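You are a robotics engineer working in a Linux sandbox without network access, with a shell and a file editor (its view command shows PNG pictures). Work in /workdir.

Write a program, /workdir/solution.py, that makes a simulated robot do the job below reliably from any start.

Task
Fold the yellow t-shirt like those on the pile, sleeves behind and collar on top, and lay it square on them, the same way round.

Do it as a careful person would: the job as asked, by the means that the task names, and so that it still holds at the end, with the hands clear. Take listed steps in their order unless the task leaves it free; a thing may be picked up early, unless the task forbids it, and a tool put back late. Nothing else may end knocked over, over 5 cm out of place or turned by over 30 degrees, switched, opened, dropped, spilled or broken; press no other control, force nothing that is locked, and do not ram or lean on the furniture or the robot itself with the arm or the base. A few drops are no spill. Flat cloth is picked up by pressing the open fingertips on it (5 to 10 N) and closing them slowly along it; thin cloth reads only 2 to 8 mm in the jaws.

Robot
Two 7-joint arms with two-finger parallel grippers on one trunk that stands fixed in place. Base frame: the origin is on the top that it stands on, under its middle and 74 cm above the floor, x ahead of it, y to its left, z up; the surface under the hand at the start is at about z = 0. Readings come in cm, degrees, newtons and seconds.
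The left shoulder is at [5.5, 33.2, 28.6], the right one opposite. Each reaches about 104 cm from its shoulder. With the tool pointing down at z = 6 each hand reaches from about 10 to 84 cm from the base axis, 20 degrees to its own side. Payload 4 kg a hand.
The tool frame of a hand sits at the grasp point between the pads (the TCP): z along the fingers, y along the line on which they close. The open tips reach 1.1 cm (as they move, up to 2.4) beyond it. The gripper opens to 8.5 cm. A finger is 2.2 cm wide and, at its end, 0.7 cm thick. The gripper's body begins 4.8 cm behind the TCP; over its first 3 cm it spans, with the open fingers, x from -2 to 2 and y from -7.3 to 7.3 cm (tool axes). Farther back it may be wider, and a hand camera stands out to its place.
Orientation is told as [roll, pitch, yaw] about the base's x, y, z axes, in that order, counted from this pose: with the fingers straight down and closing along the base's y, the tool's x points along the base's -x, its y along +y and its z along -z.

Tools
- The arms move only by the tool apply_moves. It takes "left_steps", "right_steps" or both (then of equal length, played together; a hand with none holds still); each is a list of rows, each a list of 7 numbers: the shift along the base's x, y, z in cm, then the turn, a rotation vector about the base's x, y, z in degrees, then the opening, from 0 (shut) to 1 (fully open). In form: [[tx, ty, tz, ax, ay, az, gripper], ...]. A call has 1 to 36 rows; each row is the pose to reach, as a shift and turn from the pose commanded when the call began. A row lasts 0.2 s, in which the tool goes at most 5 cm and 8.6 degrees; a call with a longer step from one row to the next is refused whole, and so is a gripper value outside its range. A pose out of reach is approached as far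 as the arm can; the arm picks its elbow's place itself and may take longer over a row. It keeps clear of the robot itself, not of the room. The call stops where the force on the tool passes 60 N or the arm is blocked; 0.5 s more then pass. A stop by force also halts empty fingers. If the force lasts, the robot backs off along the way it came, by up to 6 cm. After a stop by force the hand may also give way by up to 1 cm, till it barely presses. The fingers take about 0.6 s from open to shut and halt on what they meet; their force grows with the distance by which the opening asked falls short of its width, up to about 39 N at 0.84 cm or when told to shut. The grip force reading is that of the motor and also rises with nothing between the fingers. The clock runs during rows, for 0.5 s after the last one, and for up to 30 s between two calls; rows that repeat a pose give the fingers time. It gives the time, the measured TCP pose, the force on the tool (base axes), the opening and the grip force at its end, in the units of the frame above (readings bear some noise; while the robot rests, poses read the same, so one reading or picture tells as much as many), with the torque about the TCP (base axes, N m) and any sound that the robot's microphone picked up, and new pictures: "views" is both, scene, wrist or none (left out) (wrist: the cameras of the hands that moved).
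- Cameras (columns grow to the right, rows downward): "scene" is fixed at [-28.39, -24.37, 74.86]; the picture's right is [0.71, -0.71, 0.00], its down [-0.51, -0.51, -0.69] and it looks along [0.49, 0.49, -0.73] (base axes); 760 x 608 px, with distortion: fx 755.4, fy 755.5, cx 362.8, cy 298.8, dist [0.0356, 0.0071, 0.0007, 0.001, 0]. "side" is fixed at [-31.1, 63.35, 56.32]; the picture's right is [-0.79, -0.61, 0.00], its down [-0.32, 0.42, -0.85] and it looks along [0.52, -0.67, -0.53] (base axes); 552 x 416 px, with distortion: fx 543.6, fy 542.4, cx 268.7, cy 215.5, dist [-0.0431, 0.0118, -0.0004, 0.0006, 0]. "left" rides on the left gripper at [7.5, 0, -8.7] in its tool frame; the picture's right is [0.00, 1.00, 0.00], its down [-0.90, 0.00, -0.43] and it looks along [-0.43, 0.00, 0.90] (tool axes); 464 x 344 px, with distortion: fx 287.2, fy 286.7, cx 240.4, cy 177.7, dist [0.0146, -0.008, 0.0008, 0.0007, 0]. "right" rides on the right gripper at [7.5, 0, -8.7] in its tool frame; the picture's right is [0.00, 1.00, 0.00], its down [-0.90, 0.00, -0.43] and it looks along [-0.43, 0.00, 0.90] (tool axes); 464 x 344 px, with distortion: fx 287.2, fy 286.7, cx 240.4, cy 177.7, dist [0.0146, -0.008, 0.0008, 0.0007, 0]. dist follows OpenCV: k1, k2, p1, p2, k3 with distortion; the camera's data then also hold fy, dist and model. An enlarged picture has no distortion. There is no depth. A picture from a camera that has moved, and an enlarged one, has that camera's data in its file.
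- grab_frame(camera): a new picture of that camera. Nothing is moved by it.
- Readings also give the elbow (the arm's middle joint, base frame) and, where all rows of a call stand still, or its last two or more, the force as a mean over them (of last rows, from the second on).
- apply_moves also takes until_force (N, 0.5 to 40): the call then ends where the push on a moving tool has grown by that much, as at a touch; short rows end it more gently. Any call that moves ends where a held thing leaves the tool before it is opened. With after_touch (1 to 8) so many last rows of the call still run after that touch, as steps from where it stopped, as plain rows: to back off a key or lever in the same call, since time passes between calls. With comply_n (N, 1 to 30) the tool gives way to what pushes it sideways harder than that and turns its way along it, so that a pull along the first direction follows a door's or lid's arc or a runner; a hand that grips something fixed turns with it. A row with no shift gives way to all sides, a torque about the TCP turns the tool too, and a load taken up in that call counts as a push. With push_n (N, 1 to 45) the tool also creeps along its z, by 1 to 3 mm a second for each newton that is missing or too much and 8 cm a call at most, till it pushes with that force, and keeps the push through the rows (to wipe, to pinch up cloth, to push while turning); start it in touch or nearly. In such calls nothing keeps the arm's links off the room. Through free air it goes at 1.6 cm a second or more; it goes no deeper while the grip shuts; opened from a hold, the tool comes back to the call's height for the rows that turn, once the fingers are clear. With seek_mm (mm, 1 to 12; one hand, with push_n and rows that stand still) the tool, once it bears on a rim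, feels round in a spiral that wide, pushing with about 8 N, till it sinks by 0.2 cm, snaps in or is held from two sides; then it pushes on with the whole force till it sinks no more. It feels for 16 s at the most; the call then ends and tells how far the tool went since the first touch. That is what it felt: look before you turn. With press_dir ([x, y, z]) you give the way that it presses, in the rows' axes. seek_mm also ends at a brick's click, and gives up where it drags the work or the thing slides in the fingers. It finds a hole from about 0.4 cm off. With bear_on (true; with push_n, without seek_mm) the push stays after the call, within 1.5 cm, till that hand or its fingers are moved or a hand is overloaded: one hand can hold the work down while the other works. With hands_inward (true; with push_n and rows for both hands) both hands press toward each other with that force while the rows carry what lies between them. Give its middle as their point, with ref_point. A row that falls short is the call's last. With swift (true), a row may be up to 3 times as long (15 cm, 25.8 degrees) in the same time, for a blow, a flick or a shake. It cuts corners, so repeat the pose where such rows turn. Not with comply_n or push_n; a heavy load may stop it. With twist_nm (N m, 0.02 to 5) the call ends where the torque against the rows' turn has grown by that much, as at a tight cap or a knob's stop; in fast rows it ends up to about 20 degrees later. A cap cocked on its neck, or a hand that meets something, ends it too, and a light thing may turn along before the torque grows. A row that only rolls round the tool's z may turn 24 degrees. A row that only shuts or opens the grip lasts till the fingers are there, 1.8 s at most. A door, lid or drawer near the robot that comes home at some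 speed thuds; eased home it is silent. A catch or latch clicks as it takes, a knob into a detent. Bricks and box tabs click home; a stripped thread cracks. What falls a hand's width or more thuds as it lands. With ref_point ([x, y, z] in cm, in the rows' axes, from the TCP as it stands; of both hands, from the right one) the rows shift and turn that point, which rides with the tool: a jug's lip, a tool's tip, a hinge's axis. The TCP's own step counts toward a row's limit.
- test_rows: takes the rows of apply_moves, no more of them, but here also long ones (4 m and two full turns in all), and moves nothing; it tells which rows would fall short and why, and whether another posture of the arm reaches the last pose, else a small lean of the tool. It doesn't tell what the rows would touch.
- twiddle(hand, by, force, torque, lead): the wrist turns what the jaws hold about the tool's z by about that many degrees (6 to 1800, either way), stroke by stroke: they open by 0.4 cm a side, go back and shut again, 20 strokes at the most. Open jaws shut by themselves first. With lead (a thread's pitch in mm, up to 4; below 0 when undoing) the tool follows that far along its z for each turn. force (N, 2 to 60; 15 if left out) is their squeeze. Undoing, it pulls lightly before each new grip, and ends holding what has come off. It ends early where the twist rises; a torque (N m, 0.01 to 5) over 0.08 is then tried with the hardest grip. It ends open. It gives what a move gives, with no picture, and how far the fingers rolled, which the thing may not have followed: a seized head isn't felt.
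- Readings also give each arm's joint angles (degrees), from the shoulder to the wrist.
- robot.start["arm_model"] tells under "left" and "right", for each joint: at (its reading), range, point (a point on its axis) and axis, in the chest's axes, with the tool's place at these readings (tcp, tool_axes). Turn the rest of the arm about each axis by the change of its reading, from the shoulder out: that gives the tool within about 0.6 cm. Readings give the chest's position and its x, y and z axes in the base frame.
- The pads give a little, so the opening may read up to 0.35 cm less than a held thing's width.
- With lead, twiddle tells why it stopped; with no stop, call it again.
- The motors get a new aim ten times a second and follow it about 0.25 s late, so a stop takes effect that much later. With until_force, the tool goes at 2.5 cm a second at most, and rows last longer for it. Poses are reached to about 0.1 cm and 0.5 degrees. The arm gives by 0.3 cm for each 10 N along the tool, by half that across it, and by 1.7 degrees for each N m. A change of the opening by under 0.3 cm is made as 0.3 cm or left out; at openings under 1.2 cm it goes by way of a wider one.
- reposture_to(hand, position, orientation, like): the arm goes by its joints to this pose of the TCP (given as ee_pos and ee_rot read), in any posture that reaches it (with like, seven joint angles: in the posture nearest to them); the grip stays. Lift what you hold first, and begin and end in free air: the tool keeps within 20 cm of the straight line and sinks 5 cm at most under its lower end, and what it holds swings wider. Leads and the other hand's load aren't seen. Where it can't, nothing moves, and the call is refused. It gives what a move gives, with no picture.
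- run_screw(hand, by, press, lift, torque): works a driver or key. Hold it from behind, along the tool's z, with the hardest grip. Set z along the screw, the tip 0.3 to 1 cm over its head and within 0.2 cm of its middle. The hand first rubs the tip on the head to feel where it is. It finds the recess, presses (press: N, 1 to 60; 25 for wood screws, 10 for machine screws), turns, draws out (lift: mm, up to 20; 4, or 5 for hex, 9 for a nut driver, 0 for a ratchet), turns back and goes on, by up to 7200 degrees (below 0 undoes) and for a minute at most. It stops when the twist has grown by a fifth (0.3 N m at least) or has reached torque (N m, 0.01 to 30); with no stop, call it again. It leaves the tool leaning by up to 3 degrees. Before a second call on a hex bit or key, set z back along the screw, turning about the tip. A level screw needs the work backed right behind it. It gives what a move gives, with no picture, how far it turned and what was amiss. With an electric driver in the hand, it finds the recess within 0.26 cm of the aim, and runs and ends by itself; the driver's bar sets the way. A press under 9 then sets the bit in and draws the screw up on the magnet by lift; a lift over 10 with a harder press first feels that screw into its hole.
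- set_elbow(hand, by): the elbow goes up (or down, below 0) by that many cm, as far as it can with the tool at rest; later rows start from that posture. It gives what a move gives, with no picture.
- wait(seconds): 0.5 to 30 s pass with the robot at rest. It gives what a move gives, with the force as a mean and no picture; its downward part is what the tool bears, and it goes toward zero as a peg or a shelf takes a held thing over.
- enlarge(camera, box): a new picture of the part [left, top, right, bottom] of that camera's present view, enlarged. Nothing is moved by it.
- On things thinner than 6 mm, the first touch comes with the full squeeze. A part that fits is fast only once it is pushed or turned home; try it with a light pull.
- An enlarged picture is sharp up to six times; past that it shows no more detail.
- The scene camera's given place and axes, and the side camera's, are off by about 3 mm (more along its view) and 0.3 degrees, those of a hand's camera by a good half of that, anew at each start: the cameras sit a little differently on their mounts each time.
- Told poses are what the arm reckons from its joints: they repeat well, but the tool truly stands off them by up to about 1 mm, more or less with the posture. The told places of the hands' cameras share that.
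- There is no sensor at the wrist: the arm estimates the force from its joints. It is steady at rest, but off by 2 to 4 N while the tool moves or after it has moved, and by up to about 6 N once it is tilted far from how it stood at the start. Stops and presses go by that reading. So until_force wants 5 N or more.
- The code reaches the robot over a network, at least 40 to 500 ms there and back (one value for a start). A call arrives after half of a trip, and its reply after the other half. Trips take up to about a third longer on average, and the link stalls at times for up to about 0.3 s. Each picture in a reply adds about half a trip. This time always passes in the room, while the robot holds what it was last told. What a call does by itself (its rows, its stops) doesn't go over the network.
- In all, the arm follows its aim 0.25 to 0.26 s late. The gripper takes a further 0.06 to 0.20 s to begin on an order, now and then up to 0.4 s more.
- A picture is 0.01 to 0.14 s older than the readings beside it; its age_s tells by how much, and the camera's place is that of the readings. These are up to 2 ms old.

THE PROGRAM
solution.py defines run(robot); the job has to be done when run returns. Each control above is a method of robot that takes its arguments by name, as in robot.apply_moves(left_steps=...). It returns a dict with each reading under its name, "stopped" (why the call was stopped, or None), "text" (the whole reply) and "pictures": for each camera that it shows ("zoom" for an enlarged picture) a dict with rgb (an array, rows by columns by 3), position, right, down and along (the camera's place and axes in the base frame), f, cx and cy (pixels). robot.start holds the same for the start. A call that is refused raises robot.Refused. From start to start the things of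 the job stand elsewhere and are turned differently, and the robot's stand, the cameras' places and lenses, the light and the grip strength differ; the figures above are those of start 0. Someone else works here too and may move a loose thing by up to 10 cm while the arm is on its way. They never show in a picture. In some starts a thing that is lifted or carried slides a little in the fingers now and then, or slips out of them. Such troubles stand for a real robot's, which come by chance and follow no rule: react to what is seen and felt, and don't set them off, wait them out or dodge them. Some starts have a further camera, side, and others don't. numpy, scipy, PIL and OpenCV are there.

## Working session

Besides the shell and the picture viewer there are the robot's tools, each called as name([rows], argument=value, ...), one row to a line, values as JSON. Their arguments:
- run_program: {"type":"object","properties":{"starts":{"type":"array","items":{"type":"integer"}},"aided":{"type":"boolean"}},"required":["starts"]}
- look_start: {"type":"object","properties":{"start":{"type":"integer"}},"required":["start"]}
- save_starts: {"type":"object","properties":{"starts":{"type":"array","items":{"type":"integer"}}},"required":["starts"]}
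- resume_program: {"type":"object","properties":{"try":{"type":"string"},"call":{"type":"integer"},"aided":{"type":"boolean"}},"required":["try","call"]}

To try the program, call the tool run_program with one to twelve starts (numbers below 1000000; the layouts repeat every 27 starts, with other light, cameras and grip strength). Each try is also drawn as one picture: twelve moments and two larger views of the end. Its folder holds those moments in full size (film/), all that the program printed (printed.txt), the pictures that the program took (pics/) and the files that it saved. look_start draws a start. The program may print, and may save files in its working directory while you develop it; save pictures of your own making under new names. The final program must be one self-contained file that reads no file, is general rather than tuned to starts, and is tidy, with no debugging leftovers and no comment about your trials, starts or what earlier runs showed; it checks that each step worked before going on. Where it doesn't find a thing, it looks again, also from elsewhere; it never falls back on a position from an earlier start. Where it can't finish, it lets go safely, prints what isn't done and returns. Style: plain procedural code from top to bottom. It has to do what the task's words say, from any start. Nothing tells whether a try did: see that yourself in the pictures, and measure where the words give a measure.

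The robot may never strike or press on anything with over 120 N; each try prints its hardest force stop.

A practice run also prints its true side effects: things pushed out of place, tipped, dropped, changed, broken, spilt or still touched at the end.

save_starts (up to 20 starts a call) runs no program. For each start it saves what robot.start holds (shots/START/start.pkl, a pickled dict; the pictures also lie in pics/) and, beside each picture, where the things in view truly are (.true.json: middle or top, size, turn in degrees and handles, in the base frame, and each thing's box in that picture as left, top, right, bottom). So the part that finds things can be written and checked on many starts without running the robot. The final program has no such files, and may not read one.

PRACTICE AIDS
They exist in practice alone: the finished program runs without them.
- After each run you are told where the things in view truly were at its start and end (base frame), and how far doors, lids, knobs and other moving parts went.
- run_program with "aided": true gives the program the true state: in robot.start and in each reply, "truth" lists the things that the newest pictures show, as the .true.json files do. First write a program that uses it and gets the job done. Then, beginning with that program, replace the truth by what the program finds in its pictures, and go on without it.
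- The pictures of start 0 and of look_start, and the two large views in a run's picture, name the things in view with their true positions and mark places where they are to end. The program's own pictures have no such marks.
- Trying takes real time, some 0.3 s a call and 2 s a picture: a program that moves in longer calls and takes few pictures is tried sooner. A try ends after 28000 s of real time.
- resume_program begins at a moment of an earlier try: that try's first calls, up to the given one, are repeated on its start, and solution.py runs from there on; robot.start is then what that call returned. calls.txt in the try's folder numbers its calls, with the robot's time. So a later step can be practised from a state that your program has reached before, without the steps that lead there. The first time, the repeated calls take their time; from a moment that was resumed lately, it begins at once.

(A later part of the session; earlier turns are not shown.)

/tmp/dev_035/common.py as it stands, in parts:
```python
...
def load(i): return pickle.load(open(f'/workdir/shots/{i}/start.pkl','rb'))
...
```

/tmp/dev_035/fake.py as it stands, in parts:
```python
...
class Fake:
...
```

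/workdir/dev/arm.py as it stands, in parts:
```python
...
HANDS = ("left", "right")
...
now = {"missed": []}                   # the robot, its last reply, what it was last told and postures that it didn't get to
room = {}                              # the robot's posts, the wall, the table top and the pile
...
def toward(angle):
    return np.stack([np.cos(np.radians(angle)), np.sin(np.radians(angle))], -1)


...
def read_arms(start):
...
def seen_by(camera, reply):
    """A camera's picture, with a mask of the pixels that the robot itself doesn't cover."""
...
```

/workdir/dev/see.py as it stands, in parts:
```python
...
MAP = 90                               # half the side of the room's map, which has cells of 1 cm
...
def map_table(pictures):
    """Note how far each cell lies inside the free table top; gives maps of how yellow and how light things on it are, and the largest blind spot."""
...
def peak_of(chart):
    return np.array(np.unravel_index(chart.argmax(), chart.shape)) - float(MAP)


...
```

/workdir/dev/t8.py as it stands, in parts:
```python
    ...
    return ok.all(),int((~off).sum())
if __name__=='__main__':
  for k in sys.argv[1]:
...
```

View /workdir/dev/v.png

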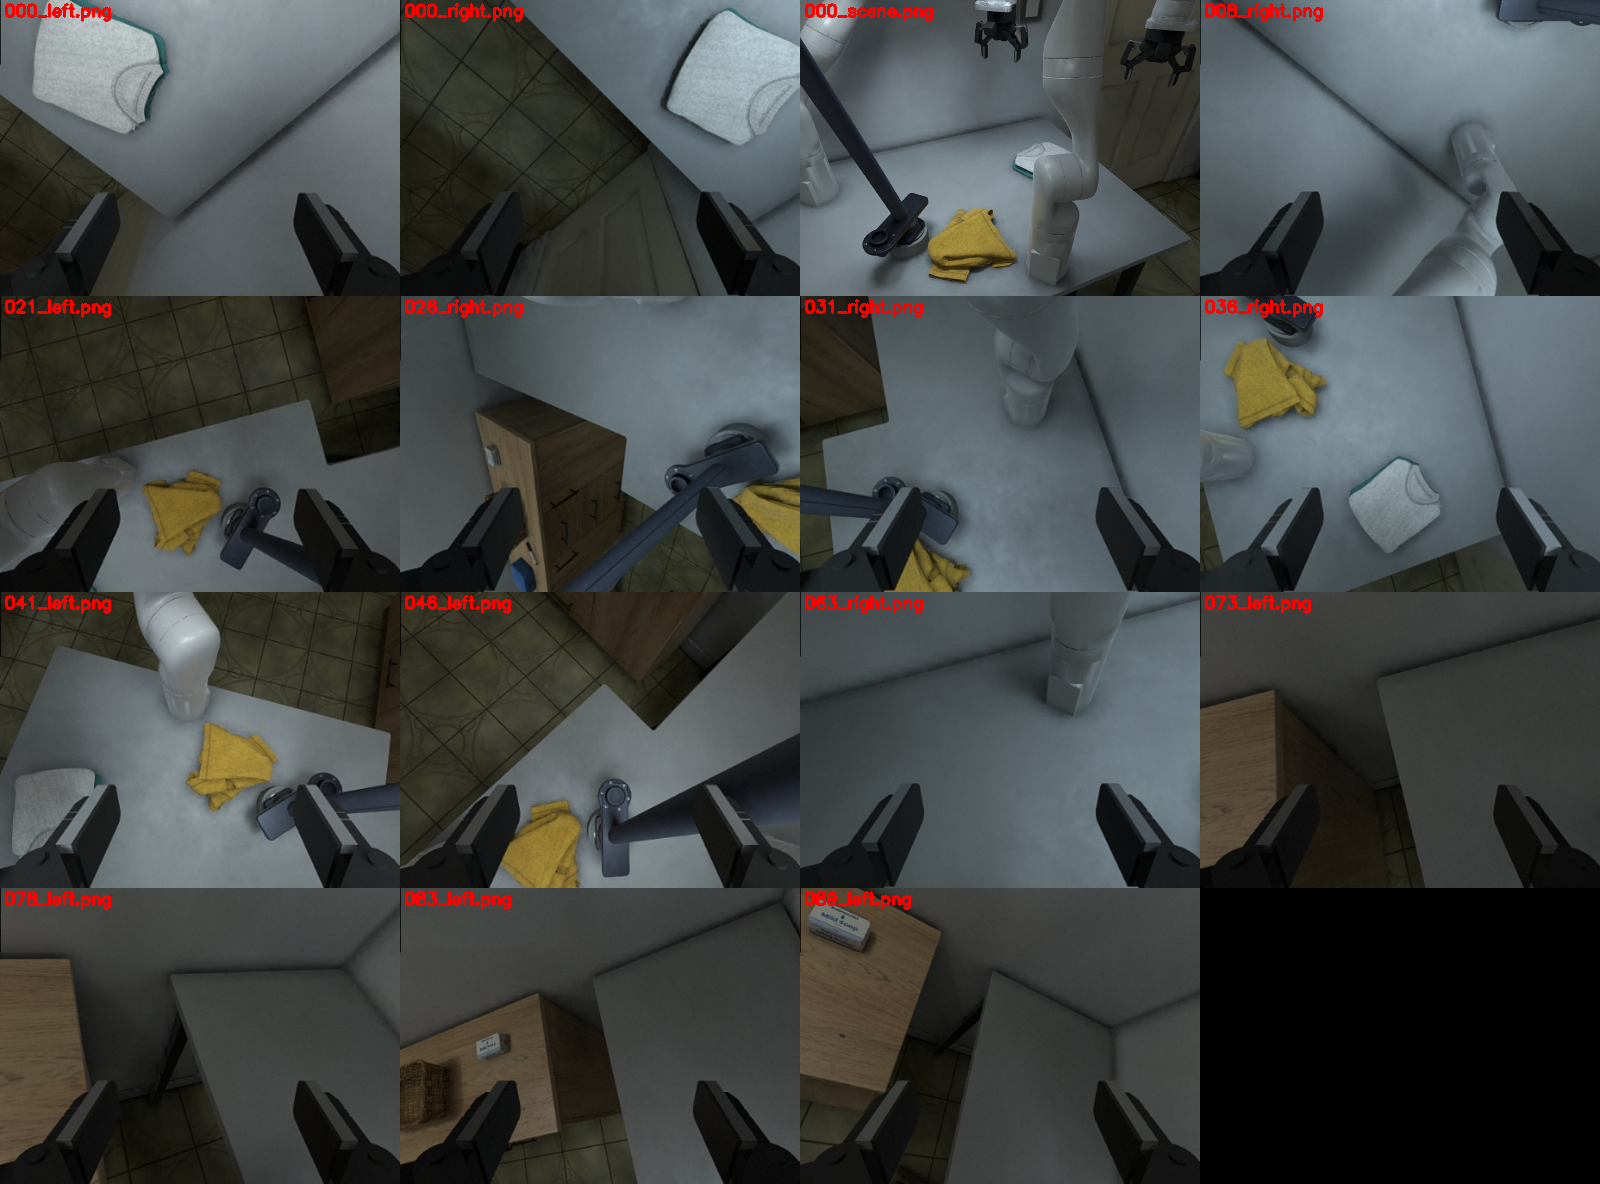

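```bash
cd /workdir && cat dev/arm.py
```

```text
"""Fold the yellow t-shirt and lay it square on the pile.

The hands' cameras map the table and find the pile and the shirt. The shirt is hung up by its sleeves and spread face down where both hands
reach it; its sides are folded in and its hem up to the shoulders; then it is turned over onto the pile. A look follows each step.
Lengths are in cm and angles in degrees, in the base frame.
"""
import re

import numpy as np
import cv2
from scipy import ndimage, sparse
from scipy.spatial import cKDTree
from scipy.spatial.transform import Rotation

HANDS = ("left", "right")
OTHER = {"left": "right", "right": "left"}
DOWN = np.diag([-1.0, 1.0, -1.0])      # tool axes at roll = pitch = yaw = 0
UP = np.array([0.0, 0.0, 1.0])
CROSS = np.cross(np.eye(3), np.eye(3)[:, None]).reshape(3, 9)        # makes a vector into its cross-product matrix
AJAR = 0.37                            # opening of empty hands, and before a pinch
HOVER = 9.0                            # fingertip height for moves with empty hands
CEILING = 92.0                         # the arms stay about as low as the robot's head
NEVER = 1e3                            # cost of what cannot be done
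SWEEP = np.array([1, 1, 0.7, 0.8, 0.4, 0.5, 0.25])        # how much of the arm each joint swings

# Balls that cover an arm: (share of the link, radius) and (place in the tool frame, radius).
UPPER_ARM = np.array([(0.0, 7.0), (0.25, 5.5), (0.5, 5.0), (0.75, 5.5), (1.0, 7.0)])
FOREARM = np.array([(0.28, 5.0), (0.52, 4.2), (0.76, 4.5), (1.0, 5.8)])
GRIPPER = np.array([(0, 0, -23, 4.5), (3.5, 2, -16, 4.2), (3.5, -2, -16, 4.2), (0, 0, -12, 4.3), (7.5, 0, -9, 3.2),
                    (0, 3, -6, 3.2), (0, -3, -6, 3.2), (0, 0, -1, 2.5)])
RADII = np.r_[UPPER_ARM[:, 1], FOREARM[:, 1], GRIPPER[:, 3]]
# Balls that cover the trunk: foot, plate, mast and head.
TRUNK = np.array([(0, 0, 3, 6.0)] + [(x, 0, 10, 3.8) for x in (-10, -5, 0, 4)]
                 + [(-16 * k / 18, 0, 10 + 60 * k / 18, 2.8) for k in range(19)] + [(-14, 0, 80, 8.0)])

now = {"missed": []}                   # the robot, its last reply, what it was last told and postures that it didn't get to
room = {}                              # the robot's posts, the wall, the table top and the pile


class Trouble(Exception):
    """A step that could not be done."""


# ---------------------------------------------------------------- geometry

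def unit(v):
    return v / np.maximum(np.linalg.norm(v, axis=-1, keepdims=True), 1e-9)


def heading(v):
    return np.degrees(np.arctan2(v[..., 1], v[..., 0]))


def toward(angle):
    return np.stack([np.cos(np.radians(angle)), np.sin(np.radians(angle))], -1)


def across(way):
    """The direction to the left of a level one."""
    return np.stack([-way[..., 1], way[..., 0]], -1)


def wrapped(angle):
    return (angle + 180) % 360 - 180


def at_height(xy, z):
    xy = np.asarray(xy, float)
    return np.concatenate([xy, np.broadcast_to(z, xy.shape[:-1])[..., None]], -1)


def turn(axis, degrees):
    """Rotation matrices about unit axes; both may be arrays."""
    k = (axis @ CROSS).reshape(axis.shape + (3,))
    a = np.radians(degrees)[..., None, None]
    return np.eye(3) + np.sin(a) * k + (1 - np.cos(a)) * (k @ k)


def finer(path, parts):
    """A path, along the first axis, with each step cut into parts."""
    shares = (np.arange(parts) / parts).reshape((1, -1) + (1,) * (path.ndim - 1))
    return np.concatenate([(path[:-1, None] + shares * np.diff(path, axis=0)[:, None]).reshape((-1,) + path.shape[1:]), path[-1:]])


def off_pile(points):
    """How far places lie from the pile's edge; below 0 on it."""
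    pile = room["pile"]
    beyond = np.abs((np.asarray(points) - pile["middle"]) @ np.stack([pile["way"], across(pile["way"])], 1)) - pile["size"] / 2 - 0.1
    return np.linalg.norm(np.maximum(beyond, 0), axis=-1) + np.minimum(beyond.max(-1), 0)


def tip_length(opening):
    """How far the fingertips reach beyond the TCP."""
    return np.interp(opening, [0, 0.4, 0.5, 0.6, 0.8, 1], [2.35, 2.27, 2.2, 2.08, 1.7, 1.1])


# ---------------------------------------------------------------- arm model

def read_arms(start):
    chest = np.array(start["chest position"])
    for hand in HANDS:
        model = {key: np.array(value, float) for key, value in start["arm_model"][hand].items()}
        model["point"] += chest
        model["tcp"] += chest
        model["axis"] = unit(model["axis"])
        model["tool_axes"] = Rotation.from_matrix(model["tool_axes"].T).as_matrix()
        now[hand] = {"model": model, "opening": 1.0, "aim": None}
        points, axes, _, _ = forward(hand, np.zeros(7))
        model["sign"] = np.sign(axes.sum(1))
        model["shoulder"] = np.r_[points[0, :2], points[1, 2]]
        model["column"] = np.array([(*points[0, :2], z, 5.3) for z in (3, 9, 15, 21)])
        model["plain"] = plain_postures(hand)
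    room["posts"] = np.r_[TRUNK, now["left"]["model"]["column"], now["right"]["model"]["column"]]


def forward(hand, joints):
    """Joint places, joint axes, TCP and tool axes for an array of postures."""
    model = now[hand]["model"]
    frame = np.broadcast_to(np.eye(3), joints.shape[:-1] + (3, 3))
    shift, points, axes = 0, [], []
    for i in range(7):
        points.append(frame @ model["point"][i] + shift)
        axes.append(frame @ model["axis"][i])
        frame = frame @ turn(model["axis"][i], joints[..., i] - model["at"][i])
        shift = points[-1] - frame @ model["point"][i]
    return np.stack(points, -2), np.stack(axes, -2), frame @ model["tcp"] + shift, frame @ model["tool_axes"]


def inverse(hand, joints, tcp, tool, rounds):
    """Move postures to TCP poses with the least joint motion, as the arm does; also gives what is left."""
    low, high = now[hand]["model"]["range"].T
    for k in range(rounds + 1):
        points, axes, here, frame = forward(hand, joints)
        twist = np.cross(frame, tool, axis=-2).sum(-1) / 2
        miss = np.concatenate([tcp - here, 30 * twist], -1)
        if k == rounds:
            return joints, np.linalg.norm(tcp - here, axis=-1) + 10 * np.linalg.norm(tool - frame, axis=(-1, -2))
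        rates = np.concatenate([np.cross(axes, here[..., None, :] - points), 30 * axes], -1)
        step = np.degrees(rates @ np.linalg.solve(np.swapaxes(rates, -1, -2) @ rates + 4 * np.eye(6), miss[..., None]))[..., 0]
        joints = np.clip(joints + step / np.maximum(1, np.abs(step).max(-1, keepdims=True) / 25), low, high)


def postures_for(hand, tcp, tool, swing):
    """Elbow-up postures for TCP poses, with the elbow swung sideways by about `swing`; the arm never turns through its outer side."""
    model = now[hand]["model"]
    inward = heading(-model["shoulder"])
    way = inward + wrapped(heading(tcp - 31 * tool[..., 2] - model["shoulder"]) - inward)
    first, roll = np.clip(way + swing / 2, -155, 155), wrapped(way - heading(tool[..., 1]) - 90)
    seed = np.stack(np.broadcast_arrays(first, 30, way - first - 0.2 * swing, 95, 0.3 * swing, 55, roll), -1)
    return inverse(hand, seed * model["sign"], tcp, tool, 12)


def plain_postures(hand):
    """A net of postures round the shoulder, with the elbow up and the fingers down."""
    shoulder = now[hand]["model"]["shoulder"]
    way, out, z, roll = (a.ravel() for a in np.meshgrid(heading(-shoulder) + np.arange(-175, 176, 14), [22, 31, 43, 57], [15, 28, 42], [-90, 90]))
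    joints, miss = postures_for(hand, at_height(shoulder[:2] + out[:, None] * toward(way), z), turn(UP, way + roll) @ DOWN, 0 * way)
    return joints[strain(hand, joints, miss) < 3]


def balls(hand, joints):
    points, _, tcp, tool = forward(hand, joints)
    shoulder, elbow, wrist = (points[..., i, None, :] for i in (1, 3, 5))
    return np.concatenate([shoulder + (elbow - shoulder) * UPPER_ARM[:, :1], elbow + (wrist - elbow) * FOREARM[:, :1],
                           tcp[..., None, :] + GRIPPER[:, :3] @ np.swapaxes(tool, -1, -2)], -2)


def gap(centres, radii, others, other_radii):
    """Least distance between two sets of balls."""
    centres, others = centres.astype(np.float32), others.astype(np.float32)
    apart = -2 * centres @ np.swapaxes(others, -1, -2).copy()
    apart += (centres ** 2).sum(-1)[..., :, None] + 0.01
    apart += (others ** 2).sum(-1)[..., None, :]
    np.sqrt(apart, out=apart)
    apart -= (radii[:, None] + other_radii).astype(np.float32)
    return apart.reshape(apart.shape[:-2] + (-1,)).min(-1).astype(float)


def clearance(hand, body):
    """Distance of an arm's balls from the walls, the table, the ceiling, the trunk and both arms' columns."""
    fixed = np.r_[TRUNK, now[OTHER[hand]]["model"]["column"]]
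    own = np.r_[now[hand]["model"]["column"], [(*now[hand]["model"]["shoulder"], 6.5)]]
    least = np.minimum(gap(body, RADII, fixed[:, :3], fixed[:, 3]), gap(body[..., 8:, :], RADII[8:], own[:, :3], own[:, 3]) - 2)
    least = np.minimum(least, gap(body[..., 10:, :], RADII[10:], body[..., 1:3, :], RADII[1:3]) - 1)
    least = np.minimum(least, np.minimum((body[..., :-1, 2] - RADII[:-1]).min(-1) + 1, CEILING - (body[..., 2] + RADII).max(-1)))
    normals, distances = room["walls"]
    return np.minimum(least, (distances - 2 - body[..., :2] @ normals.T - RADII[:, None]).min((-1, -2)))


def crowding(distance):
    return np.where(distance < 0, NEVER - distance, np.maximum(4 - distance, 0) ** 2 / 4 + 4 * np.maximum(2 - distance, 0))


def strain(hand, joints, miss):
    """The cost of postures that miss their pose, are near a joint's end or are twisted."""
    low, high = now[hand]["model"]["range"].T
    margin = np.minimum(joints - low, high - joints).min(-1)
    twist = (np.maximum(np.abs(joints[..., [2, 4]]) - 60, 0) ** 2).sum(-1) / 1000
    return np.where((miss > 1) | (margin < 3), NEVER + miss, np.maximum(20 - margin, 0) ** 2 / 100 + twist)


def posture_cost(hand, joints, miss, body):
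    return strain(hand, joints, miss) + crowding(clearance(hand, body))


def joints_now(hand):
    return np.array(now["reply"][hand + "_joint angles"], float)


# ---------------------------------------------------------------- planning of grips

def leaning(lean, yaw):
    """Tool axes with the fingers slanted toward the vector `lean`, by its length in degrees."""
    return turn(unit(np.cross(at_height(lean, 0), UP)), np.linalg.norm(lean, axis=-1)) @ turn(UP, yaw) @ DOWN


def grip_ways(hand, grip, partner, limit):
    """Ways for one hand to carry out a grip, leaning as it needs to: costs, first postures, tool axes and balls along its path."""
    if limit < 0:
        return None
    spin = np.broadcast_to(grip.get("spin", 0), len(grip["path"]))
    skews = np.array([0, -15, 15, -30, 30] if grip["fussy"] > 30 else [0, -30, 30, -60, 60, 90], float)
    skew, swing = (a.reshape(-1, 1) for a in np.meshgrid(np.r_[skews, skews + 180], [0, -50, 50]))
    yaw = grip["closing"] - 90 + skew
    cost = grip["fussy"] * np.sin(np.radians(skew)) ** 2 + (swing / 80) ** 2
    changes = np.r_[[(0, 0)], 12 * toward(np.arange(0, 360, 60)), 24 * toward(np.arange(30, 360, 60))]
    trail = []
    for k, tip in enumerate(grip["path"]):
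        if k == 0 or grip.get("press"):        # both fingertips stay at one height
            lean = toward(yaw + spin[k]) * np.array([0, -10, 10, -20, 20, -30, 30])[:, None]
        else:
            lean = lean + changes
            cost = cost + (changes ** 2).sum(1) / 2000
        tool = leaning(lean, yaw + spin[k])
        tcp = tip - tip_length(0) * tool[..., 2]
        joints, miss = postures_for(hand, tcp, tool, swing) if k == 0 else inverse(hand, joints, tcp, tool, 3)
        body = balls(hand, joints)
        cost = cost + posture_cost(hand, joints, miss, body) / 2 + (lean ** 2).sum(-1) / (2500 if k else 300)
        guess = 0
        if partner is not None:
            beside = partner["path"][k] + np.array([8, 16, 24, 32])[:, None] * UP
            guess = np.maximum(6 - gap(body, RADII, beside, 4.5), 0) ** 2 / 12
        alive = np.flatnonzero(cost.min(1) < cost.min() + 15)
        pick = alive[:, None], (cost + guess)[alive].argmin(1)[:, None]
        cost, lean, joints, yaw = cost[pick], lean[pick], joints[pick], yaw[alive]
        trail = [[part[alive] for part in step] for step in trail] + [[joints, tool[pick]]]
        if cost.min() > limit:
            return None
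    joints, tools = (np.concatenate(part, 1) for part in zip(*trail))
    tip = at_height(grip["path"][0][:2], HOVER + 0.7 * grip["path"][0][2])
    above, miss = inverse(hand, joints[:, 0], tip - tip_length(0) * tools[:, 0, :, 2], tools[:, 0], 4)
    bodies = balls(hand, np.concatenate([above[None], finer(joints.swapaxes(0, 1), 3)]).swapaxes(0, 1))
    cost = cost[:, 0] + strain(hand, above, miss) + crowding(clearance(hand, bodies).min(1)) + np.abs(above - joints_now(hand)).max(1) / 300
    for missed in now["missed"]:
        cost += 15 * (np.abs(above - missed).max(1) < 20)
    return cost, above, tools, bodies


def path_cost(paths):
    """The cost of fingers that pass close by the pile, and of cloth between two hands that brushes a post."""
    tips = finer(paths.swapaxes(0, 1), 3)
    low = tips[tips[..., 2] < room["pile"]["top"] - 0.8]
    cost = crowding(off_pile(low[:, :2]).min(initial=99) - 2) + crowding(off_pile(tips[0, tips[0, :, 2] < 2, :2]).min(initial=99) - 3.2)
    if len(paths) == 2:
        cloth = np.linspace(tips[:, 0], tips[:, 1], 9)
        cloth = np.r_[cloth.reshape(-1, 3), at_height(cloth[2:-2, tips[..., 2].min(1) > 12, :2], 9).reshape(-1, 3)]
        cost += crowding(gap(cloth, np.zeros(len(cloth)), room["posts"][:, :3], room["posts"][:, 3]) + 0.5)
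    return cost


def paths_of(grips):
    return np.array([grip["path"] for grip in grips])


def plan_grips(grips, limit=NEVER / 2):
    """Share one or two grips out among the hands; gives the cost and each hand's grip, first posture and tool axes."""
    best, toll = (limit, None), path_cost(paths_of(grips))
    for order in (HANDS, HANDS[::-1]):
        ways = []
        for hand, grip, partner in zip(order, grips, grips[::-1] if len(grips) == 2 else [None]):
            ways.append(grip_ways(hand, grip, partner, best[0] - toll - sum(way[0].min() for way in ways)))
            if ways[-1] is None:
                break
        else:
            cost = ways[0][0] + toll
            if len(grips) == 2:
                apart = gap(ways[0][3][:, None], RADII, ways[1][3][None], RADII).min(-1)
                cost = cost[:, None] + ways[1][0] + crowding(apart - 0.5) + np.maximum(9 - apart, 0) / 3
            pick = np.unravel_index(cost.argmin(), cost.shape)
            if cost[pick] < best[0]:
                best = (cost[pick], {hand: dict(grip, joints=way[1][i], tools=way[2][i], bodies=way[3][i])
                                     for hand, grip, way, i in zip(order, grips, ways, pick)})
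    return best if best[1] else (NEVER, None)


# ---------------------------------------------------------------- moving

def find_route(hand, start, goal, other_joints, margin):
    """Postures that lead one empty hand to the goal posture past the room and the other arm, or None."""
< truncated lines 300-318 >
...ween(ends[:1], ends[1:])[0] > min(least.min(), 4) - 0.5:
        return [goal]
    _, _, tcp, tool = forward(hand, ends)
    shifts = np.array([at_height(far * toward(way), rise) for way in range(0, 360, 45) for far, rise in ((8, 0), (10, 10), (22, 6))])
    aside, miss = inverse(hand, np.repeat(ends[:, None], len(shifts), 1), tcp[:, None] + shifts, tool[:, None], 6)
    plain = now[hand]["model"]["plain"]
    nodes = np.r_[aside[strain(hand, aside, miss) < 4 + strain(hand, ends, 0)[:, None]], plain[np.abs(plain[:, 0] - ends[:, 0].mean()) < np.ptp(ends[:, 0]) / 2 + 70]]
    nodes = np.r_[ends, nodes[spare(nodes) > min(least.min(), 1.5)]]
    lengths = np.linalg.norm((nodes[:, None] - nodes) * SWEEP, axis=-1)
    is_plain = np.isin(nodes[:, 0], plain[:, 0])
    linked = lengths.argsort(1).argsort(1) < 7
    linked |= (lengths + NEVER * ~is_plain).argsort(1).argsort(1) < np.where(np.arange(len(nodes)) < 2, 40, 5)[:, None]
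    linked[0, 1] = True
    firsts, seconds = np.nonzero(np.triu(linked | linked.T, 1))
    spares = np.full(lengths.shape, -NEVER)
    spares[firsts, seconds] = spares[seconds, firsts] = spare_between(nodes[firsts], nodes[seconds])
    tolls = np.where(spares > min(least.min() - 0.5, 1), (lengths + 3) * (1 + np.maximum(5 - spares, 0) ** 2 / 4), 0)
    effort, before = sparse.csgraph.dijkstra(tolls, False, 1, return_predecessors=True)
    if np.isinf(effort[0]):
        return None
    route = [0]
    while route[-1] != 1:
        route.append(before[route[-1]])
    stops = []
    while len(route) > 1:              # cut the corners where that brings the arm no nearer to anything
        enough = np.minimum(np.minimum.accumulate(spares[route[:-1], route[1:]]), 4.5) - 0.3
        route = route[np.flatnonzero(spare_between(nodes[[route[0]] * len(enough)], nodes[route[1:]]) > enough)[-1] + 1:]
        stops.append(nodes[route[0]])
    return stops


def draw_apart(hand):
    """Move a hand straight away from the nearest part of the other arm."""
    offsets = balls(hand, joints_now(hand))[:, None] - balls(OTHER[hand], joints_now(OTHER[hand]))
    nearest = (np.linalg.norm(offsets, axis=-1) - RADII[:, None] - RADII).argmin()
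    tcp, tool = aim_now(hand)
    move({hand: [(tcp + 4 * unit(offsets.reshape(-1, 3)[nearest]), tool, now[hand]["opening"])]}, 2)


def hop_to(hand, goal, retries=1):
    """Go straight to a posture by the joints, in hops that keep the tool near a straight line; tells whether the arm got there."""
    path = np.linspace(joints_now(hand), goal, 9)
    _, _, tcp, tool = forward(hand, path)
    bow = np.linalg.norm(tcp - np.linspace(tcp[0], tcp[-1], 9), axis=1).max()
    if bow > 13 or tcp[:, 2].min() < tcp[[0, -1], 2].min() - 3 or np.abs((goal - path[0]) * SWEEP).max() > 80:
        return hop_to(hand, path[4]) and hop_to(hand, goal)
    angles = Rotation.from_matrix(tool[-1] @ DOWN).as_euler("xyz", degrees=True)
    try:
        now["reply"] = now["robot"].reposture_to(hand=hand, position=tcp[-1].tolist(), orientation=angles.tolist(), like=goal.tolist())
    except now["robot"].Refused:
        note('REFUSED', [], hand, path[0].round(), goal.round(), joints_now(OTHER[hand]).round(), traceback.format_exc()[-260:].split(chr(10))[-2])
        return retries > 0 and hop_to(hand, path[4], 0) and hop_to(hand, goal, 0)
    now[hand]["aim"] = None
    astray = np.linalg.norm(balls(hand, joints_now(hand)) - balls(hand, goal), axis=1).max()
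    note('hop', [hand], hand, goal.round().astype(int).tolist(), *(['ASTRAY', round(astray), joints_now(hand).round()] if astray > 3 else []))
    if "other arm" in (now["reply"]["stopped"] or ""):
        draw_apart(hand)
        return False
    if now["reply"]["stopped"]:
        raise Trouble("the arm was stopped on its way")
    return astray < 6


def rest_postures(hand):
    """The present posture and plain ones with room round them, the nearest first."""
    joints = now[hand]["model"]["plain"]
    joints = joints[clearance(hand, balls(hand, joints)) > 3]
    return np.r_[[joints_now(hand)], joints[np.argsort(np.abs(joints - joints_now(hand)) @ SWEEP)]]


def out_of_the_way(hand, bodies, spare=6.0):
    """The nearest rest posture that keeps the spare distance, or most of it, from the other arm's balls."""
    rests = rest_postures(hand)
    return rests[np.minimum(gap(balls(hand, rests)[:, None], RADII, bodies, RADII).min(1), spare).argmax()]


def take_postures(goals):
    """Bring the empty hands to the given postures, one after the other; an arm in the way draws back first. Tells whether it could."""
    tries = 0
    for margin, drawn_back in ((2, 0), (2, 1), (2, 2), (0, 0), (0, 1), (0, 2)):
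        for first, second in (HANDS, HANDS[::-1]) * (tries < 2):
            legs = [(hand, goals.get(hand, joints_now(hand))) for hand in (first, second)]
            for hand in (second, first)[:drawn_back]:
                sweep = balls(OTHER[hand], np.linspace(joints_now(OTHER[hand]), dict(legs)[OTHER[hand]], 6))
                legs.insert(0, (hand, out_of_the_way(hand, sweep, 10)))
            joints, stops = {hand: joints_now(hand) for hand in HANDS}, []
            for hand, goal in legs:
                route = find_route(hand, joints[hand], goal, joints[OTHER[hand]], margin)
                if route is None:
                    break
                joints[hand] = goal
                stops += [(hand, stop) for stop in route]
            else:
                if all(hop_to(hand, stop) for hand, stop in stops):
                    return True
                tries += 1
    now["missed"] += goals.values()
    note('NO WAY', [], {h: (joints_now(h).round().tolist(), g.round().tolist()) for h, g in goals.items()})
    return False


def aim_now(hand):
    """The pose that the hand was last told, or where it stands if it did not get there."""
    reply = now["reply"]
    return now[hand]["aim"] or (np.array(reply[hand + "_ee_pos"]),
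                                Rotation.from_euler("xyz", reply[hand + "_ee_rot"], degrees=True).as_matrix() @ DOWN)


def rows_for(hand, goals):
    """Goals (TCP, tool axes, opening) as rows of a call."""
    (origin, frame), rows, turned = aim_now(hand), [], np.zeros(3)
    for tcp, tool, opening in goals:
        shortest = Rotation.from_matrix(tool @ frame.T).as_rotvec(degrees=True)
        turned = shortest - 360 * unit(shortest) * (shortest @ turned < -120 ** 2)        # a turn goes on past half a circle
        rows.append(np.r_[tcp - origin, turned, opening].tolist())
    return rows


def shortfall(legs):
    """By how much the robot says that the hands would miss one of their goals."""
    text = now["robot"].test_rows(**{hand + "_steps": rows_for(hand, leg) for hand, leg in legs.items()})["text"]
    note('test', [], text[:200])
    return max([float(miss) for miss in re.findall(r"short by ([\d.]+) cm", text)], default=5 * ("short" in text))


def move(legs, speed=4.0, **options):
    """Move hands through lists of goals, in step with each other; tells whether they arrived."""
    last = {hand: (*aim_now(hand), now[hand]["opening"]) for hand in legs}
    steps = {hand: [] for hand in legs}
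    for goals in zip(*legs.values()):
        goals = dict(zip(legs, goals))
        turns = {hand: Rotation.from_matrix(goals[hand][1] @ last[hand][1].T).as_rotvec() for hand in legs}
        count = max(max(np.linalg.norm(goals[hand][0] - last[hand][0]) / speed, np.linalg.norm(turns[hand]) / 0.14) for hand in legs)
        for hand, (tcp, tool, opening) in last.items():
            steps[hand] += [(tcp + (goals[hand][0] - tcp) * share, Rotation.from_rotvec(turns[hand] * share).as_matrix() @ tool,
                             opening + (goals[hand][2] - opening) * share) for share in np.linspace(0, 1, int(count) + 2)[1:]]
        last = goals
    if len(steps[hand]) > 36:
        half = len(legs[hand]) // 2
        return all(move({hand: leg[part] for hand, leg in legs.items()}, speed, **options) for part in (np.s_[:half], np.s_[half:]))
    reply = now["reply"] = now["robot"].apply_moves(**{hand + "_steps": rows_for(hand, steps[hand]) for hand in legs}, **options)
    arrived = not reply["stopped"] and all(np.linalg.norm(last[hand][0] - reply[hand + "_ee_pos"]) < 1.2 for hand in legs)
    for hand in legs:
        now[hand].update(opening=last[hand][2], aim=last[hand][:2] if arrived else None)
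    note('move', list(legs), arrived)
    return arrived


def set_fingers(hands, opening):
    move({hand: [(*aim_now(hand), opening)] for hand in hands})


def low_edge(tool, opening):
    """How far the lowest edge of a slanted hand's fingertips lies below their middle."""
    return 0.9 * abs(tool[2, 0]) + (0.7 + 4.25 * opening) * abs(tool[2, 1])


def fingertips_at(tip, tool, opening):
    """The goal of a move that puts the lowest edge of the fingertips at the height of `tip`."""
    return np.asarray(tip) - tip_length(opening) * tool[:, 2] + low_edge(tool, opening) * UP, tool, opening


# ---------------------------------------------------------------- cameras

def project(picture, points):
    """Pixels and depths of points in the base frame."""
    offset = np.asarray(points, float) - picture["position"]
    depth = offset @ picture["along"]
    x, y = (offset @ picture[axis] / np.maximum(depth, 1e-6) for axis in ("right", "down"))
    square = x * x + y * y
    k1, k2, p1, p2, k3 = picture.get("dist", np.zeros(5))
    scale = 1 + square * (k1 + square * (k2 + square * k3))
    x, y = x * scale + 2 * p1 * x * y + p2 * (square + 2 * x * x), y * scale + p1 * (square + 2 * y * y) + 2 * p2 * x * y
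    pixels = np.stack([picture["f"] * x + picture["cx"], picture.get("fy", picture["f"]) * y + picture["cy"]], -1)
    return np.where(((square < 2) & (depth > 0))[..., None], pixels, -10), depth


def sight_gap(eye, targets, centres, radii):
    """How far the lines from an eye to the targets pass from some balls."""
    rays = targets - eye[..., None, :]
    lengths = np.linalg.norm(rays, axis=-1)[..., None]
    offsets = centres - eye[..., None, :]
    along = unit(rays) @ np.swapaxes(offsets, -1, -2)
    nearest = np.clip(along, 0, lengths)
    return (np.sqrt(np.maximum((offsets ** 2).sum(-1)[..., None, :] - 2 * nearest * along + nearest ** 2, 0)) - radii).min(-1)


def camera_mount(hand):
    """Place and axes (right, down, along) of a hand's camera in its tool frame."""
    start = now["robot"].start
    picture = start["pictures"][hand]
    tool = Rotation.from_euler("xyz", start[hand + "_ee_rot"], degrees=True).as_matrix() @ DOWN
    axes = np.array([picture[name] for name in ("right", "down", "along")]).T
    return tool.T @ (np.array(picture["position"]) - start[hand + "_ee_pos"]), tool.T @ axes


def in_frame(picture, pixels, opening):
    """Which pixels lie inside a picture and, for a hand's camera, clear of the fingers with their opening."""
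    height, width = picture["rgb"].shape[:2]
    column, row = pixels[..., 0], pixels[..., 1]
    lowest = 0.99 if opening is None else np.where(np.abs(column - picture["cx"]) < 70 * (opening > 0.9), 0.85, 0.6)
    return (column > 4) & (column < width - 4) & (row > 4) & (row < lowest * height)


def plan_look(hand, targets, distance, upright, used):
    """A few unlike ways for a hand's camera to see the targets well, each with its cost, hand, posture and eye point."""
    place, axes = camera_mount(hand)
    picture = now["robot"].start["pictures"][hand]
    slants = [(0, 0)] + [(tilt, way) for tilt in (12, 24, 36, 48) for way in range(0, 360, 45)]
    tilt, way, roll, far = np.array([(*slant, roll, far) for slant in slants for roll in range(0, 360, 30) for far in (1, 1.15, 1.3)], float).T
    camera = turn(at_height(toward(way), 0), tilt) @ turn(UP, roll) @ DOWN
    eye = targets.mean(0) - (distance * far)[:, None] * unit(camera @ [0, -0.2, 1])
    tool = camera @ axes.T
    joints, miss = postures_for(hand, eye - tool @ place, tool, 0 * tilt)
    body = balls(hand, joints)
    local = (targets - eye[:, None]) @ camera
    seen = in_frame(picture, picture["f"] * local[..., :2] / np.maximum(local[..., 2:], 1) + (picture["cx"], picture["cy"]), 1)
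    seen &= (sight_gap(eye, targets, room["posts"][:, :3], room["posts"][:, 3]) > 0) & (sight_gap(eye, targets, body[:, :9], RADII[:9]) > 0)
    cost = (posture_cost(hand, joints, miss, body) + 80 * (1 - seen.mean(1)) + upright * (tilt / 18) ** 2 + 3 * (far - 1)
            + np.abs(joints - joints_now(hand)).max(1) / 150)
    for missed in now["missed"]:
        cost += 15 * (np.abs(joints - missed).max(1) < 20)
    for earlier in used:
        cost += np.maximum(18 - np.linalg.norm((eye - earlier["position"])[:, :2], axis=1), 0)
    picks = []
    for i in np.argsort(cost)[:200]:
        if cost[i] < NEVER and len(picks) < 5 and all(np.abs(joints[i] - joints[k])[:6].max() > 25 for k in picks):
            picks.append(i)
    return [(cost[i], hand, joints[i], eye[i]) for i in picks]


def look_at(targets, distance, upright=1.0, used=()):
    """A list with a hand camera's picture of the targets, taken away from the used pictures; empty if no hand gets there."""
    plans = [plan for hand in HANDS for plan in plan_look(hand, targets, distance, upright, used)]
    for _, hand, joints, eye in sorted(plans, key=lambda plan: plan[0]):
        other = OTHER[hand]
        rests = rest_postures(other)
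        bodies = balls(other, rests)
        apart = gap(bodies, RADII, balls(hand, joints), RADII) - 3
        pick = (np.minimum(np.minimum(sight_gap(eye, targets, bodies, RADII).min(1), apart), 3) - NEVER * (apart < 0)).argmax()
        if apart[pick] >= 0 and take_postures({hand: joints, other: rests[pick]} if pick else {hand: joints}):
            note('look', [], hand, round(_, 1))
            set_fingers([hand], 1)
            picture = seen_by(hand, now["robot"].grab_frame(camera=hand))
            set_fingers([hand], AJAR)
            return [picture]
        note('no way to look', [], hand, round(_, 1))
    return []


def seen_by(camera, reply):
    """A camera's picture, with a mask of the pixels that the robot itself doesn't cover."""
    picture = dict(reply["pictures"][camera])
    rows, columns = np.indices(picture["rgb"].shape[:2])
    clear = in_frame(picture, np.stack([columns, rows], -1), now[camera]["opening"] if camera in HANDS else None).astype(np.uint8)
    parts = [room["posts"]]
    for hand in HANDS:
        body = np.c_[balls(hand, joints_now(hand)), RADII][:9 if hand == camera else None]
        parts += [body, (body[1:] + body[:-1]) / 2]
    parts = np.concatenate(parts)
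    for pixel, depth, radius in zip(*project(picture, parts[:, :3]), parts[:, 3]):
        if depth > radius + 3 and tuple(pixel) != (-10, -10):
            cv2.circle(clear, tuple(pixel.astype(int).tolist()), int(picture["f"] * (radius + 0.5) / (depth - radius / 2)), 0, -1)
    picture["clear"] = clear
    return picture
exec(open('/workdir/dev/note.py').read())  # DEBUG
```

```bash
cd /workdir && cat dev/note.py /tmp/st.py; ls runs/036_start798; cat runs/036_start798/pics/036_right.json | head -c 900; ls /tmp/t*.py dev/t*.py; grep -l map_table /tmp/*.py dev/t*.py
```

```text
import time, os, traceback
def note(tag, hands=(), *more):
    r = now['reply']; now.setdefault('t0', time.time())
    with open('log.txt', 'a') as f:
        print(f"[{time.time()-now['t0']:.0f}s t={r['t']}]", tag, *more, 'STOP '+str(r['stopped'])[:120] if r['stopped'] and hands else '', file=f)
        if tag != 'hop':
            for h in hands: print('    ', h, r[h+'_ee_pos'], r[h+'_ee_rot'], 'F', r[h+'_contact_force'], 'open', r[h+'_opening'], np.round(r[h+'_joint angles']).astype(int).tolist(), file=f)
        if hands and 'short' in r['text']: print('     SHORT', [l for l in r['text'].split('\n') if 'short' in l], file=f)
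        for t in r.get('truth', []) or []:
            if 'yellow' in t['name']:
                if t != now.get('Y') and tag != 'hop': print('     own', t['own_corners'], 'neck', t['neck'], 'open', t['lies_open'], 'top', t['top_z'], file=f)
                now['Y'] = t
            if 'white' in t['name']: now['Wh'] = (t['centre'], t['yaw'] + 90)
def keep(tag, shirt, **more):
    import pickle
    now['kept'] = now.get('kept', 0) + 1
    pickle.dump((tag, shirt, room, now.get('Y'), more), open(f"state{now['kept']:02d}.pkl", 'wb'))
import sys,glob,pickle,re,os,time; sys.path.insert(0,'/workdir/dev'); os.chdir('/tmp')
from job import *; from fake import Fake
def state(run,s,k):
    now.clear(); now['missed']=[]; room.clear()
    rb=Fake(s if os.path.exists(f'/workdir/shots/{s}') else s%27); now['robot']=rb; now['reply']=rb.start; read_arms(rb.start)
    tag,sh,rm,Y,more=pickle.load(open(sorted(glob.glob(f'/workdir/runs/{run}_start{s}/state*.pkl'))[k],'rb')); room.update(rm)
    f=f'/workdir/frames/reach{s}.pkl'
    if not os.path.exists(f): chart_reach(); pickle.dump([now[h]['reach'] for h in HANDS],open(f,'wb'))
    now['left']['reach'],now['right']['reach']=pickle.load(open(f,'rb'))
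    return sh
calls.txt
film
film.png
log.txt
pics
printed.txt
solution.py
{"position": [30.2, -20.72, 62.6], "right": [0.8507, 0.4866, 0.1986], "down": [0.5057, -0.8609, -0.0564], "along": [0.1435, 0.1484, -0.9785], "f": 287.2, "cx": 240.4, "cy": 177.7, "fy": 286.7, "dist": [0.0146, -0.008, 0.0008, 0.0007, 0], "model": "radial", "age_s": 0.02}/tmp/t10.py
/tmp/t11.py
/tmp/t12.py
/tmp/t13.py
/tmp/t14.py
/tmp/t15.py
/tmp/t16.py
/tmp/t20.py
/tmp/t21.py
/tmp/t22.py
/tmp/t23.py
/tmp/t24.py
/tmp/t3b.py
/tmp/t9.py
/tmp/tf.py
/tmp/tf2.py
/tmp/tf3.py
dev/t1.py
dev/t2.py
dev/t3.py
dev/t4.py
dev/t5.py
dev/t6.py
dev/t7.py
dev/t8.py
/tmp/job_keep.py
/tmp/m3.py
/tmp/mt.py
```

```bash
cd /workdir && export OMP_NUM_THREADS=1 OPENBLAS_NUM_THREADS=1 && cat dev/fake.py; cat > /tmp/sv.py <<'E'
import sys; sys.path.insert(0,'/tmp')
from st import *
import json
def survey_pics(run,s):
    now.clear(); now['missed']=[]; room.clear()
    rb=Fake(s%27); now['robot']=rb; now['reply']=dict(rb.start); read_arms(rb.start)
    L=open(f'/workdir/runs/{run}_start{s}/log.txt').read().split('\n')
    files=[f for f in sorted(glob.glob(f'/workdir/runs/{run}_start{s}/pics/*.png')) if not os.path.basename(f).startswith('000')]
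    J={}; own=[]; last=max(i for i,l in enumerate(L) if '] survey' in l)
    for l in L[:last]:
        m=re.match(r'\s+(left|right) \[.*\] open [\d.]+ (\[.*\])',l) or re.search(r'hop (left|right) (\[[^\]]*\])',l)
        if m: J[m[1]]=json.loads(m[2])
        m=re.search(r'\] look (left|right)',l)
        if m:
            f=files[len(own)]; assert m[1] in f
            p={k:(np.array(v) if isinstance(v,list) else v) for k,v in json.load(open(f[:-3]+'json')).items()}
            p['rgb']=cv2.imread(f)[...,::-1].copy()
            for h in HANDS: now['reply'][h+'_joint angles']=J[h]
            own.append(seen_by(m[1],{'pictures':{m[1]:p}}))
        m=re.search(r'\] wall (-?\d+) ([\d.]+)',l)
        if m: room['walls']=(toward(np.array([float(m[1])])),np.array([float(m[2])]))
    return own
if __name__=='__main__':
    ims=[]
    for run in sys.argv[1:]:
        for d in sorted(glob.glob(f'/workdir/runs/{run}_start*')):
            s=int(d.split('start')[-1])
            try: own=survey_pics(run,s)
            except Exception as e: print(s,'skip',repr(e)); continue
            yellow,light,blind=map_table(own)
            pk=peak_of(light); pl=np.stack(np.meshgrid(*[np.arange(-MAP,MAP)]*2,indexing='ij'),-1)
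            rest=light*(np.linalg.norm(pl-pk,axis=-1)>22)
            print(s,s%27,len(own),pk,light.max().round(3),peak_of(rest),rest.max().round(3))
            im=np.dstack([np.clip(light*800,0,255),np.clip(light*800,0,255),np.clip(yellow/yellow.max()*255,0,255)]).astype(np.uint8)
            im[np.abs(room['free'])<1.1]=(0,255,0)
            im=cv2.resize(im,(270,270)); cv2.putText(im,str(s),(3,14),0,0.5,(255,255,255)); ims.append(im)
    while len(ims)%6: ims.append(ims[0]*0)
    cv2.imwrite('/workdir/dev/v.png',np.vstack([np.hstack(ims[i:i+6]) for i in range(0,len(ims),6)]))
E
python /tmp/sv.py 035 036
```

```text
# kinematic stand-in for the robot, to catch bugs before a run
import sys,os,copy; sys.path.insert(0,'/workdir/dev')
import numpy as np, common, kin
from scipy.spatial.transform import Rotation as Rot
class Fake:
    class Refused(Exception): pass
    def __init__(s,i):
        s.start=common.load(i); s.start['truth']=list(common.truth(i).values()); s.r=dict(s.start,left_opening=.2,right_opening=.2); s.q={h:np.array(s.r[h+'_joint angles']) for h in('left','right')}
    def rep(s,dt):
        s.r=dict(s.r); s.r['t']=round(s.r['t']+dt,1)
        for h,q in s.q.items():
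            p,R,_,_=kin.fk(h,q); s.r[h+'_ee_pos']=np.round(p,2).tolist(); s.r[h+'_ee_rot']=np.round(Rot.from_matrix(R@kin.R0).as_euler('xyz',degrees=True),1).tolist(); s.r[h+'_joint angles']=np.round(q,1).tolist()
        return s.r
    def reposture_to(s,hand,position,orientation,like):
        s.q[hand]=np.array(like); return s.rep(2)
    def apply_moves(s,**k):
        for h in s.q:
            if h+'_steps' in k:
                rows=np.array(k[h+'_steps']); assert len(rows)<=36; d=np.diff(np.r_[np.zeros((1,7)),rows],axis=0); assert np.linalg.norm(d[:,:3],axis=1).max()<=5
                p,R,_,_=kin.fk(h,s.q[h])
                for r in rows: s.q[h],e=kin.ik(h,s.q[h],p+r[:3],Rot.from_rotvec(r[3:6],degrees=True).as_matrix()@R)
        return s.rep(0.5+0.2*len(rows))
    def test_rows(s,**k): return {'text':'every row is in reach'}
    def grab_frame(s,camera): return s.r
783 0 5 [23. -5.] 0.25 [ 16. -26.] 0.11
784 1 5 [23. -6.] 0.3 [  0. -20.] 0.102
785 2 6 [ 43. -23.] 0.258 [-81.  80.] 0.139
786 3 5 [20. -5.] 0.27 [ 7. 13.] 0.106
787 skip ValueError('max() iterable argument is empty')
788 5 5 [ 29. -24.] 0.286 [22. -3.] 0.15
789 6 6 [ 41. -25.] 0.245 [27. -8.] 0.126
790 7 5 [ 27. -23.] 0.246 [26. -1.] 0.126
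791 8 8 [28. -9.] 0.273 [12.  9.] 0.115
792 9 9 [ 45. -23.] 0.273 [-72.  68.] 0.207
793 10 6 [ 28. -17.] 0.21 [11. -3.] 0.106
794 11 6 [ 42. -26.] 0.247 [-72.  68.] 0.198
795 12 5 [ 35. -19.] 0.261 [28.  2.] 0.153
796 13 6 [ 48. -26.] 0.268 [ 29. -14.] 0.178
797 14 6 [24. -5.] 0.242 [10. 12.] 0.097
798 15 8 [-73.  68.] 0.168 [ 41. -22.] 0.126
799 16 5 [27. -3.] 0.253 [ 17. -23.] 0.11
800 17 6 [26. -6.] 0.292 [11. 11.] 0.115
801 18 5 [-19.  27.] 0.287 [ 7. 14.] 0.124
802 19 6 [ 27. -19.] 0.241 [ -5. -30.] 0.196
803 20 9 [ 44. -25.] 0.269 [ 27. -11.] 0.134
804 21 6 [21. -5.] 0.287 [ 7. 12.] 0.12
805 22 6 [-11.  24.] 0.265 [  8. -81.] 0.229
806 23 6 [-22.  14.] 0.286 [ 6. 16.] 0.079
```

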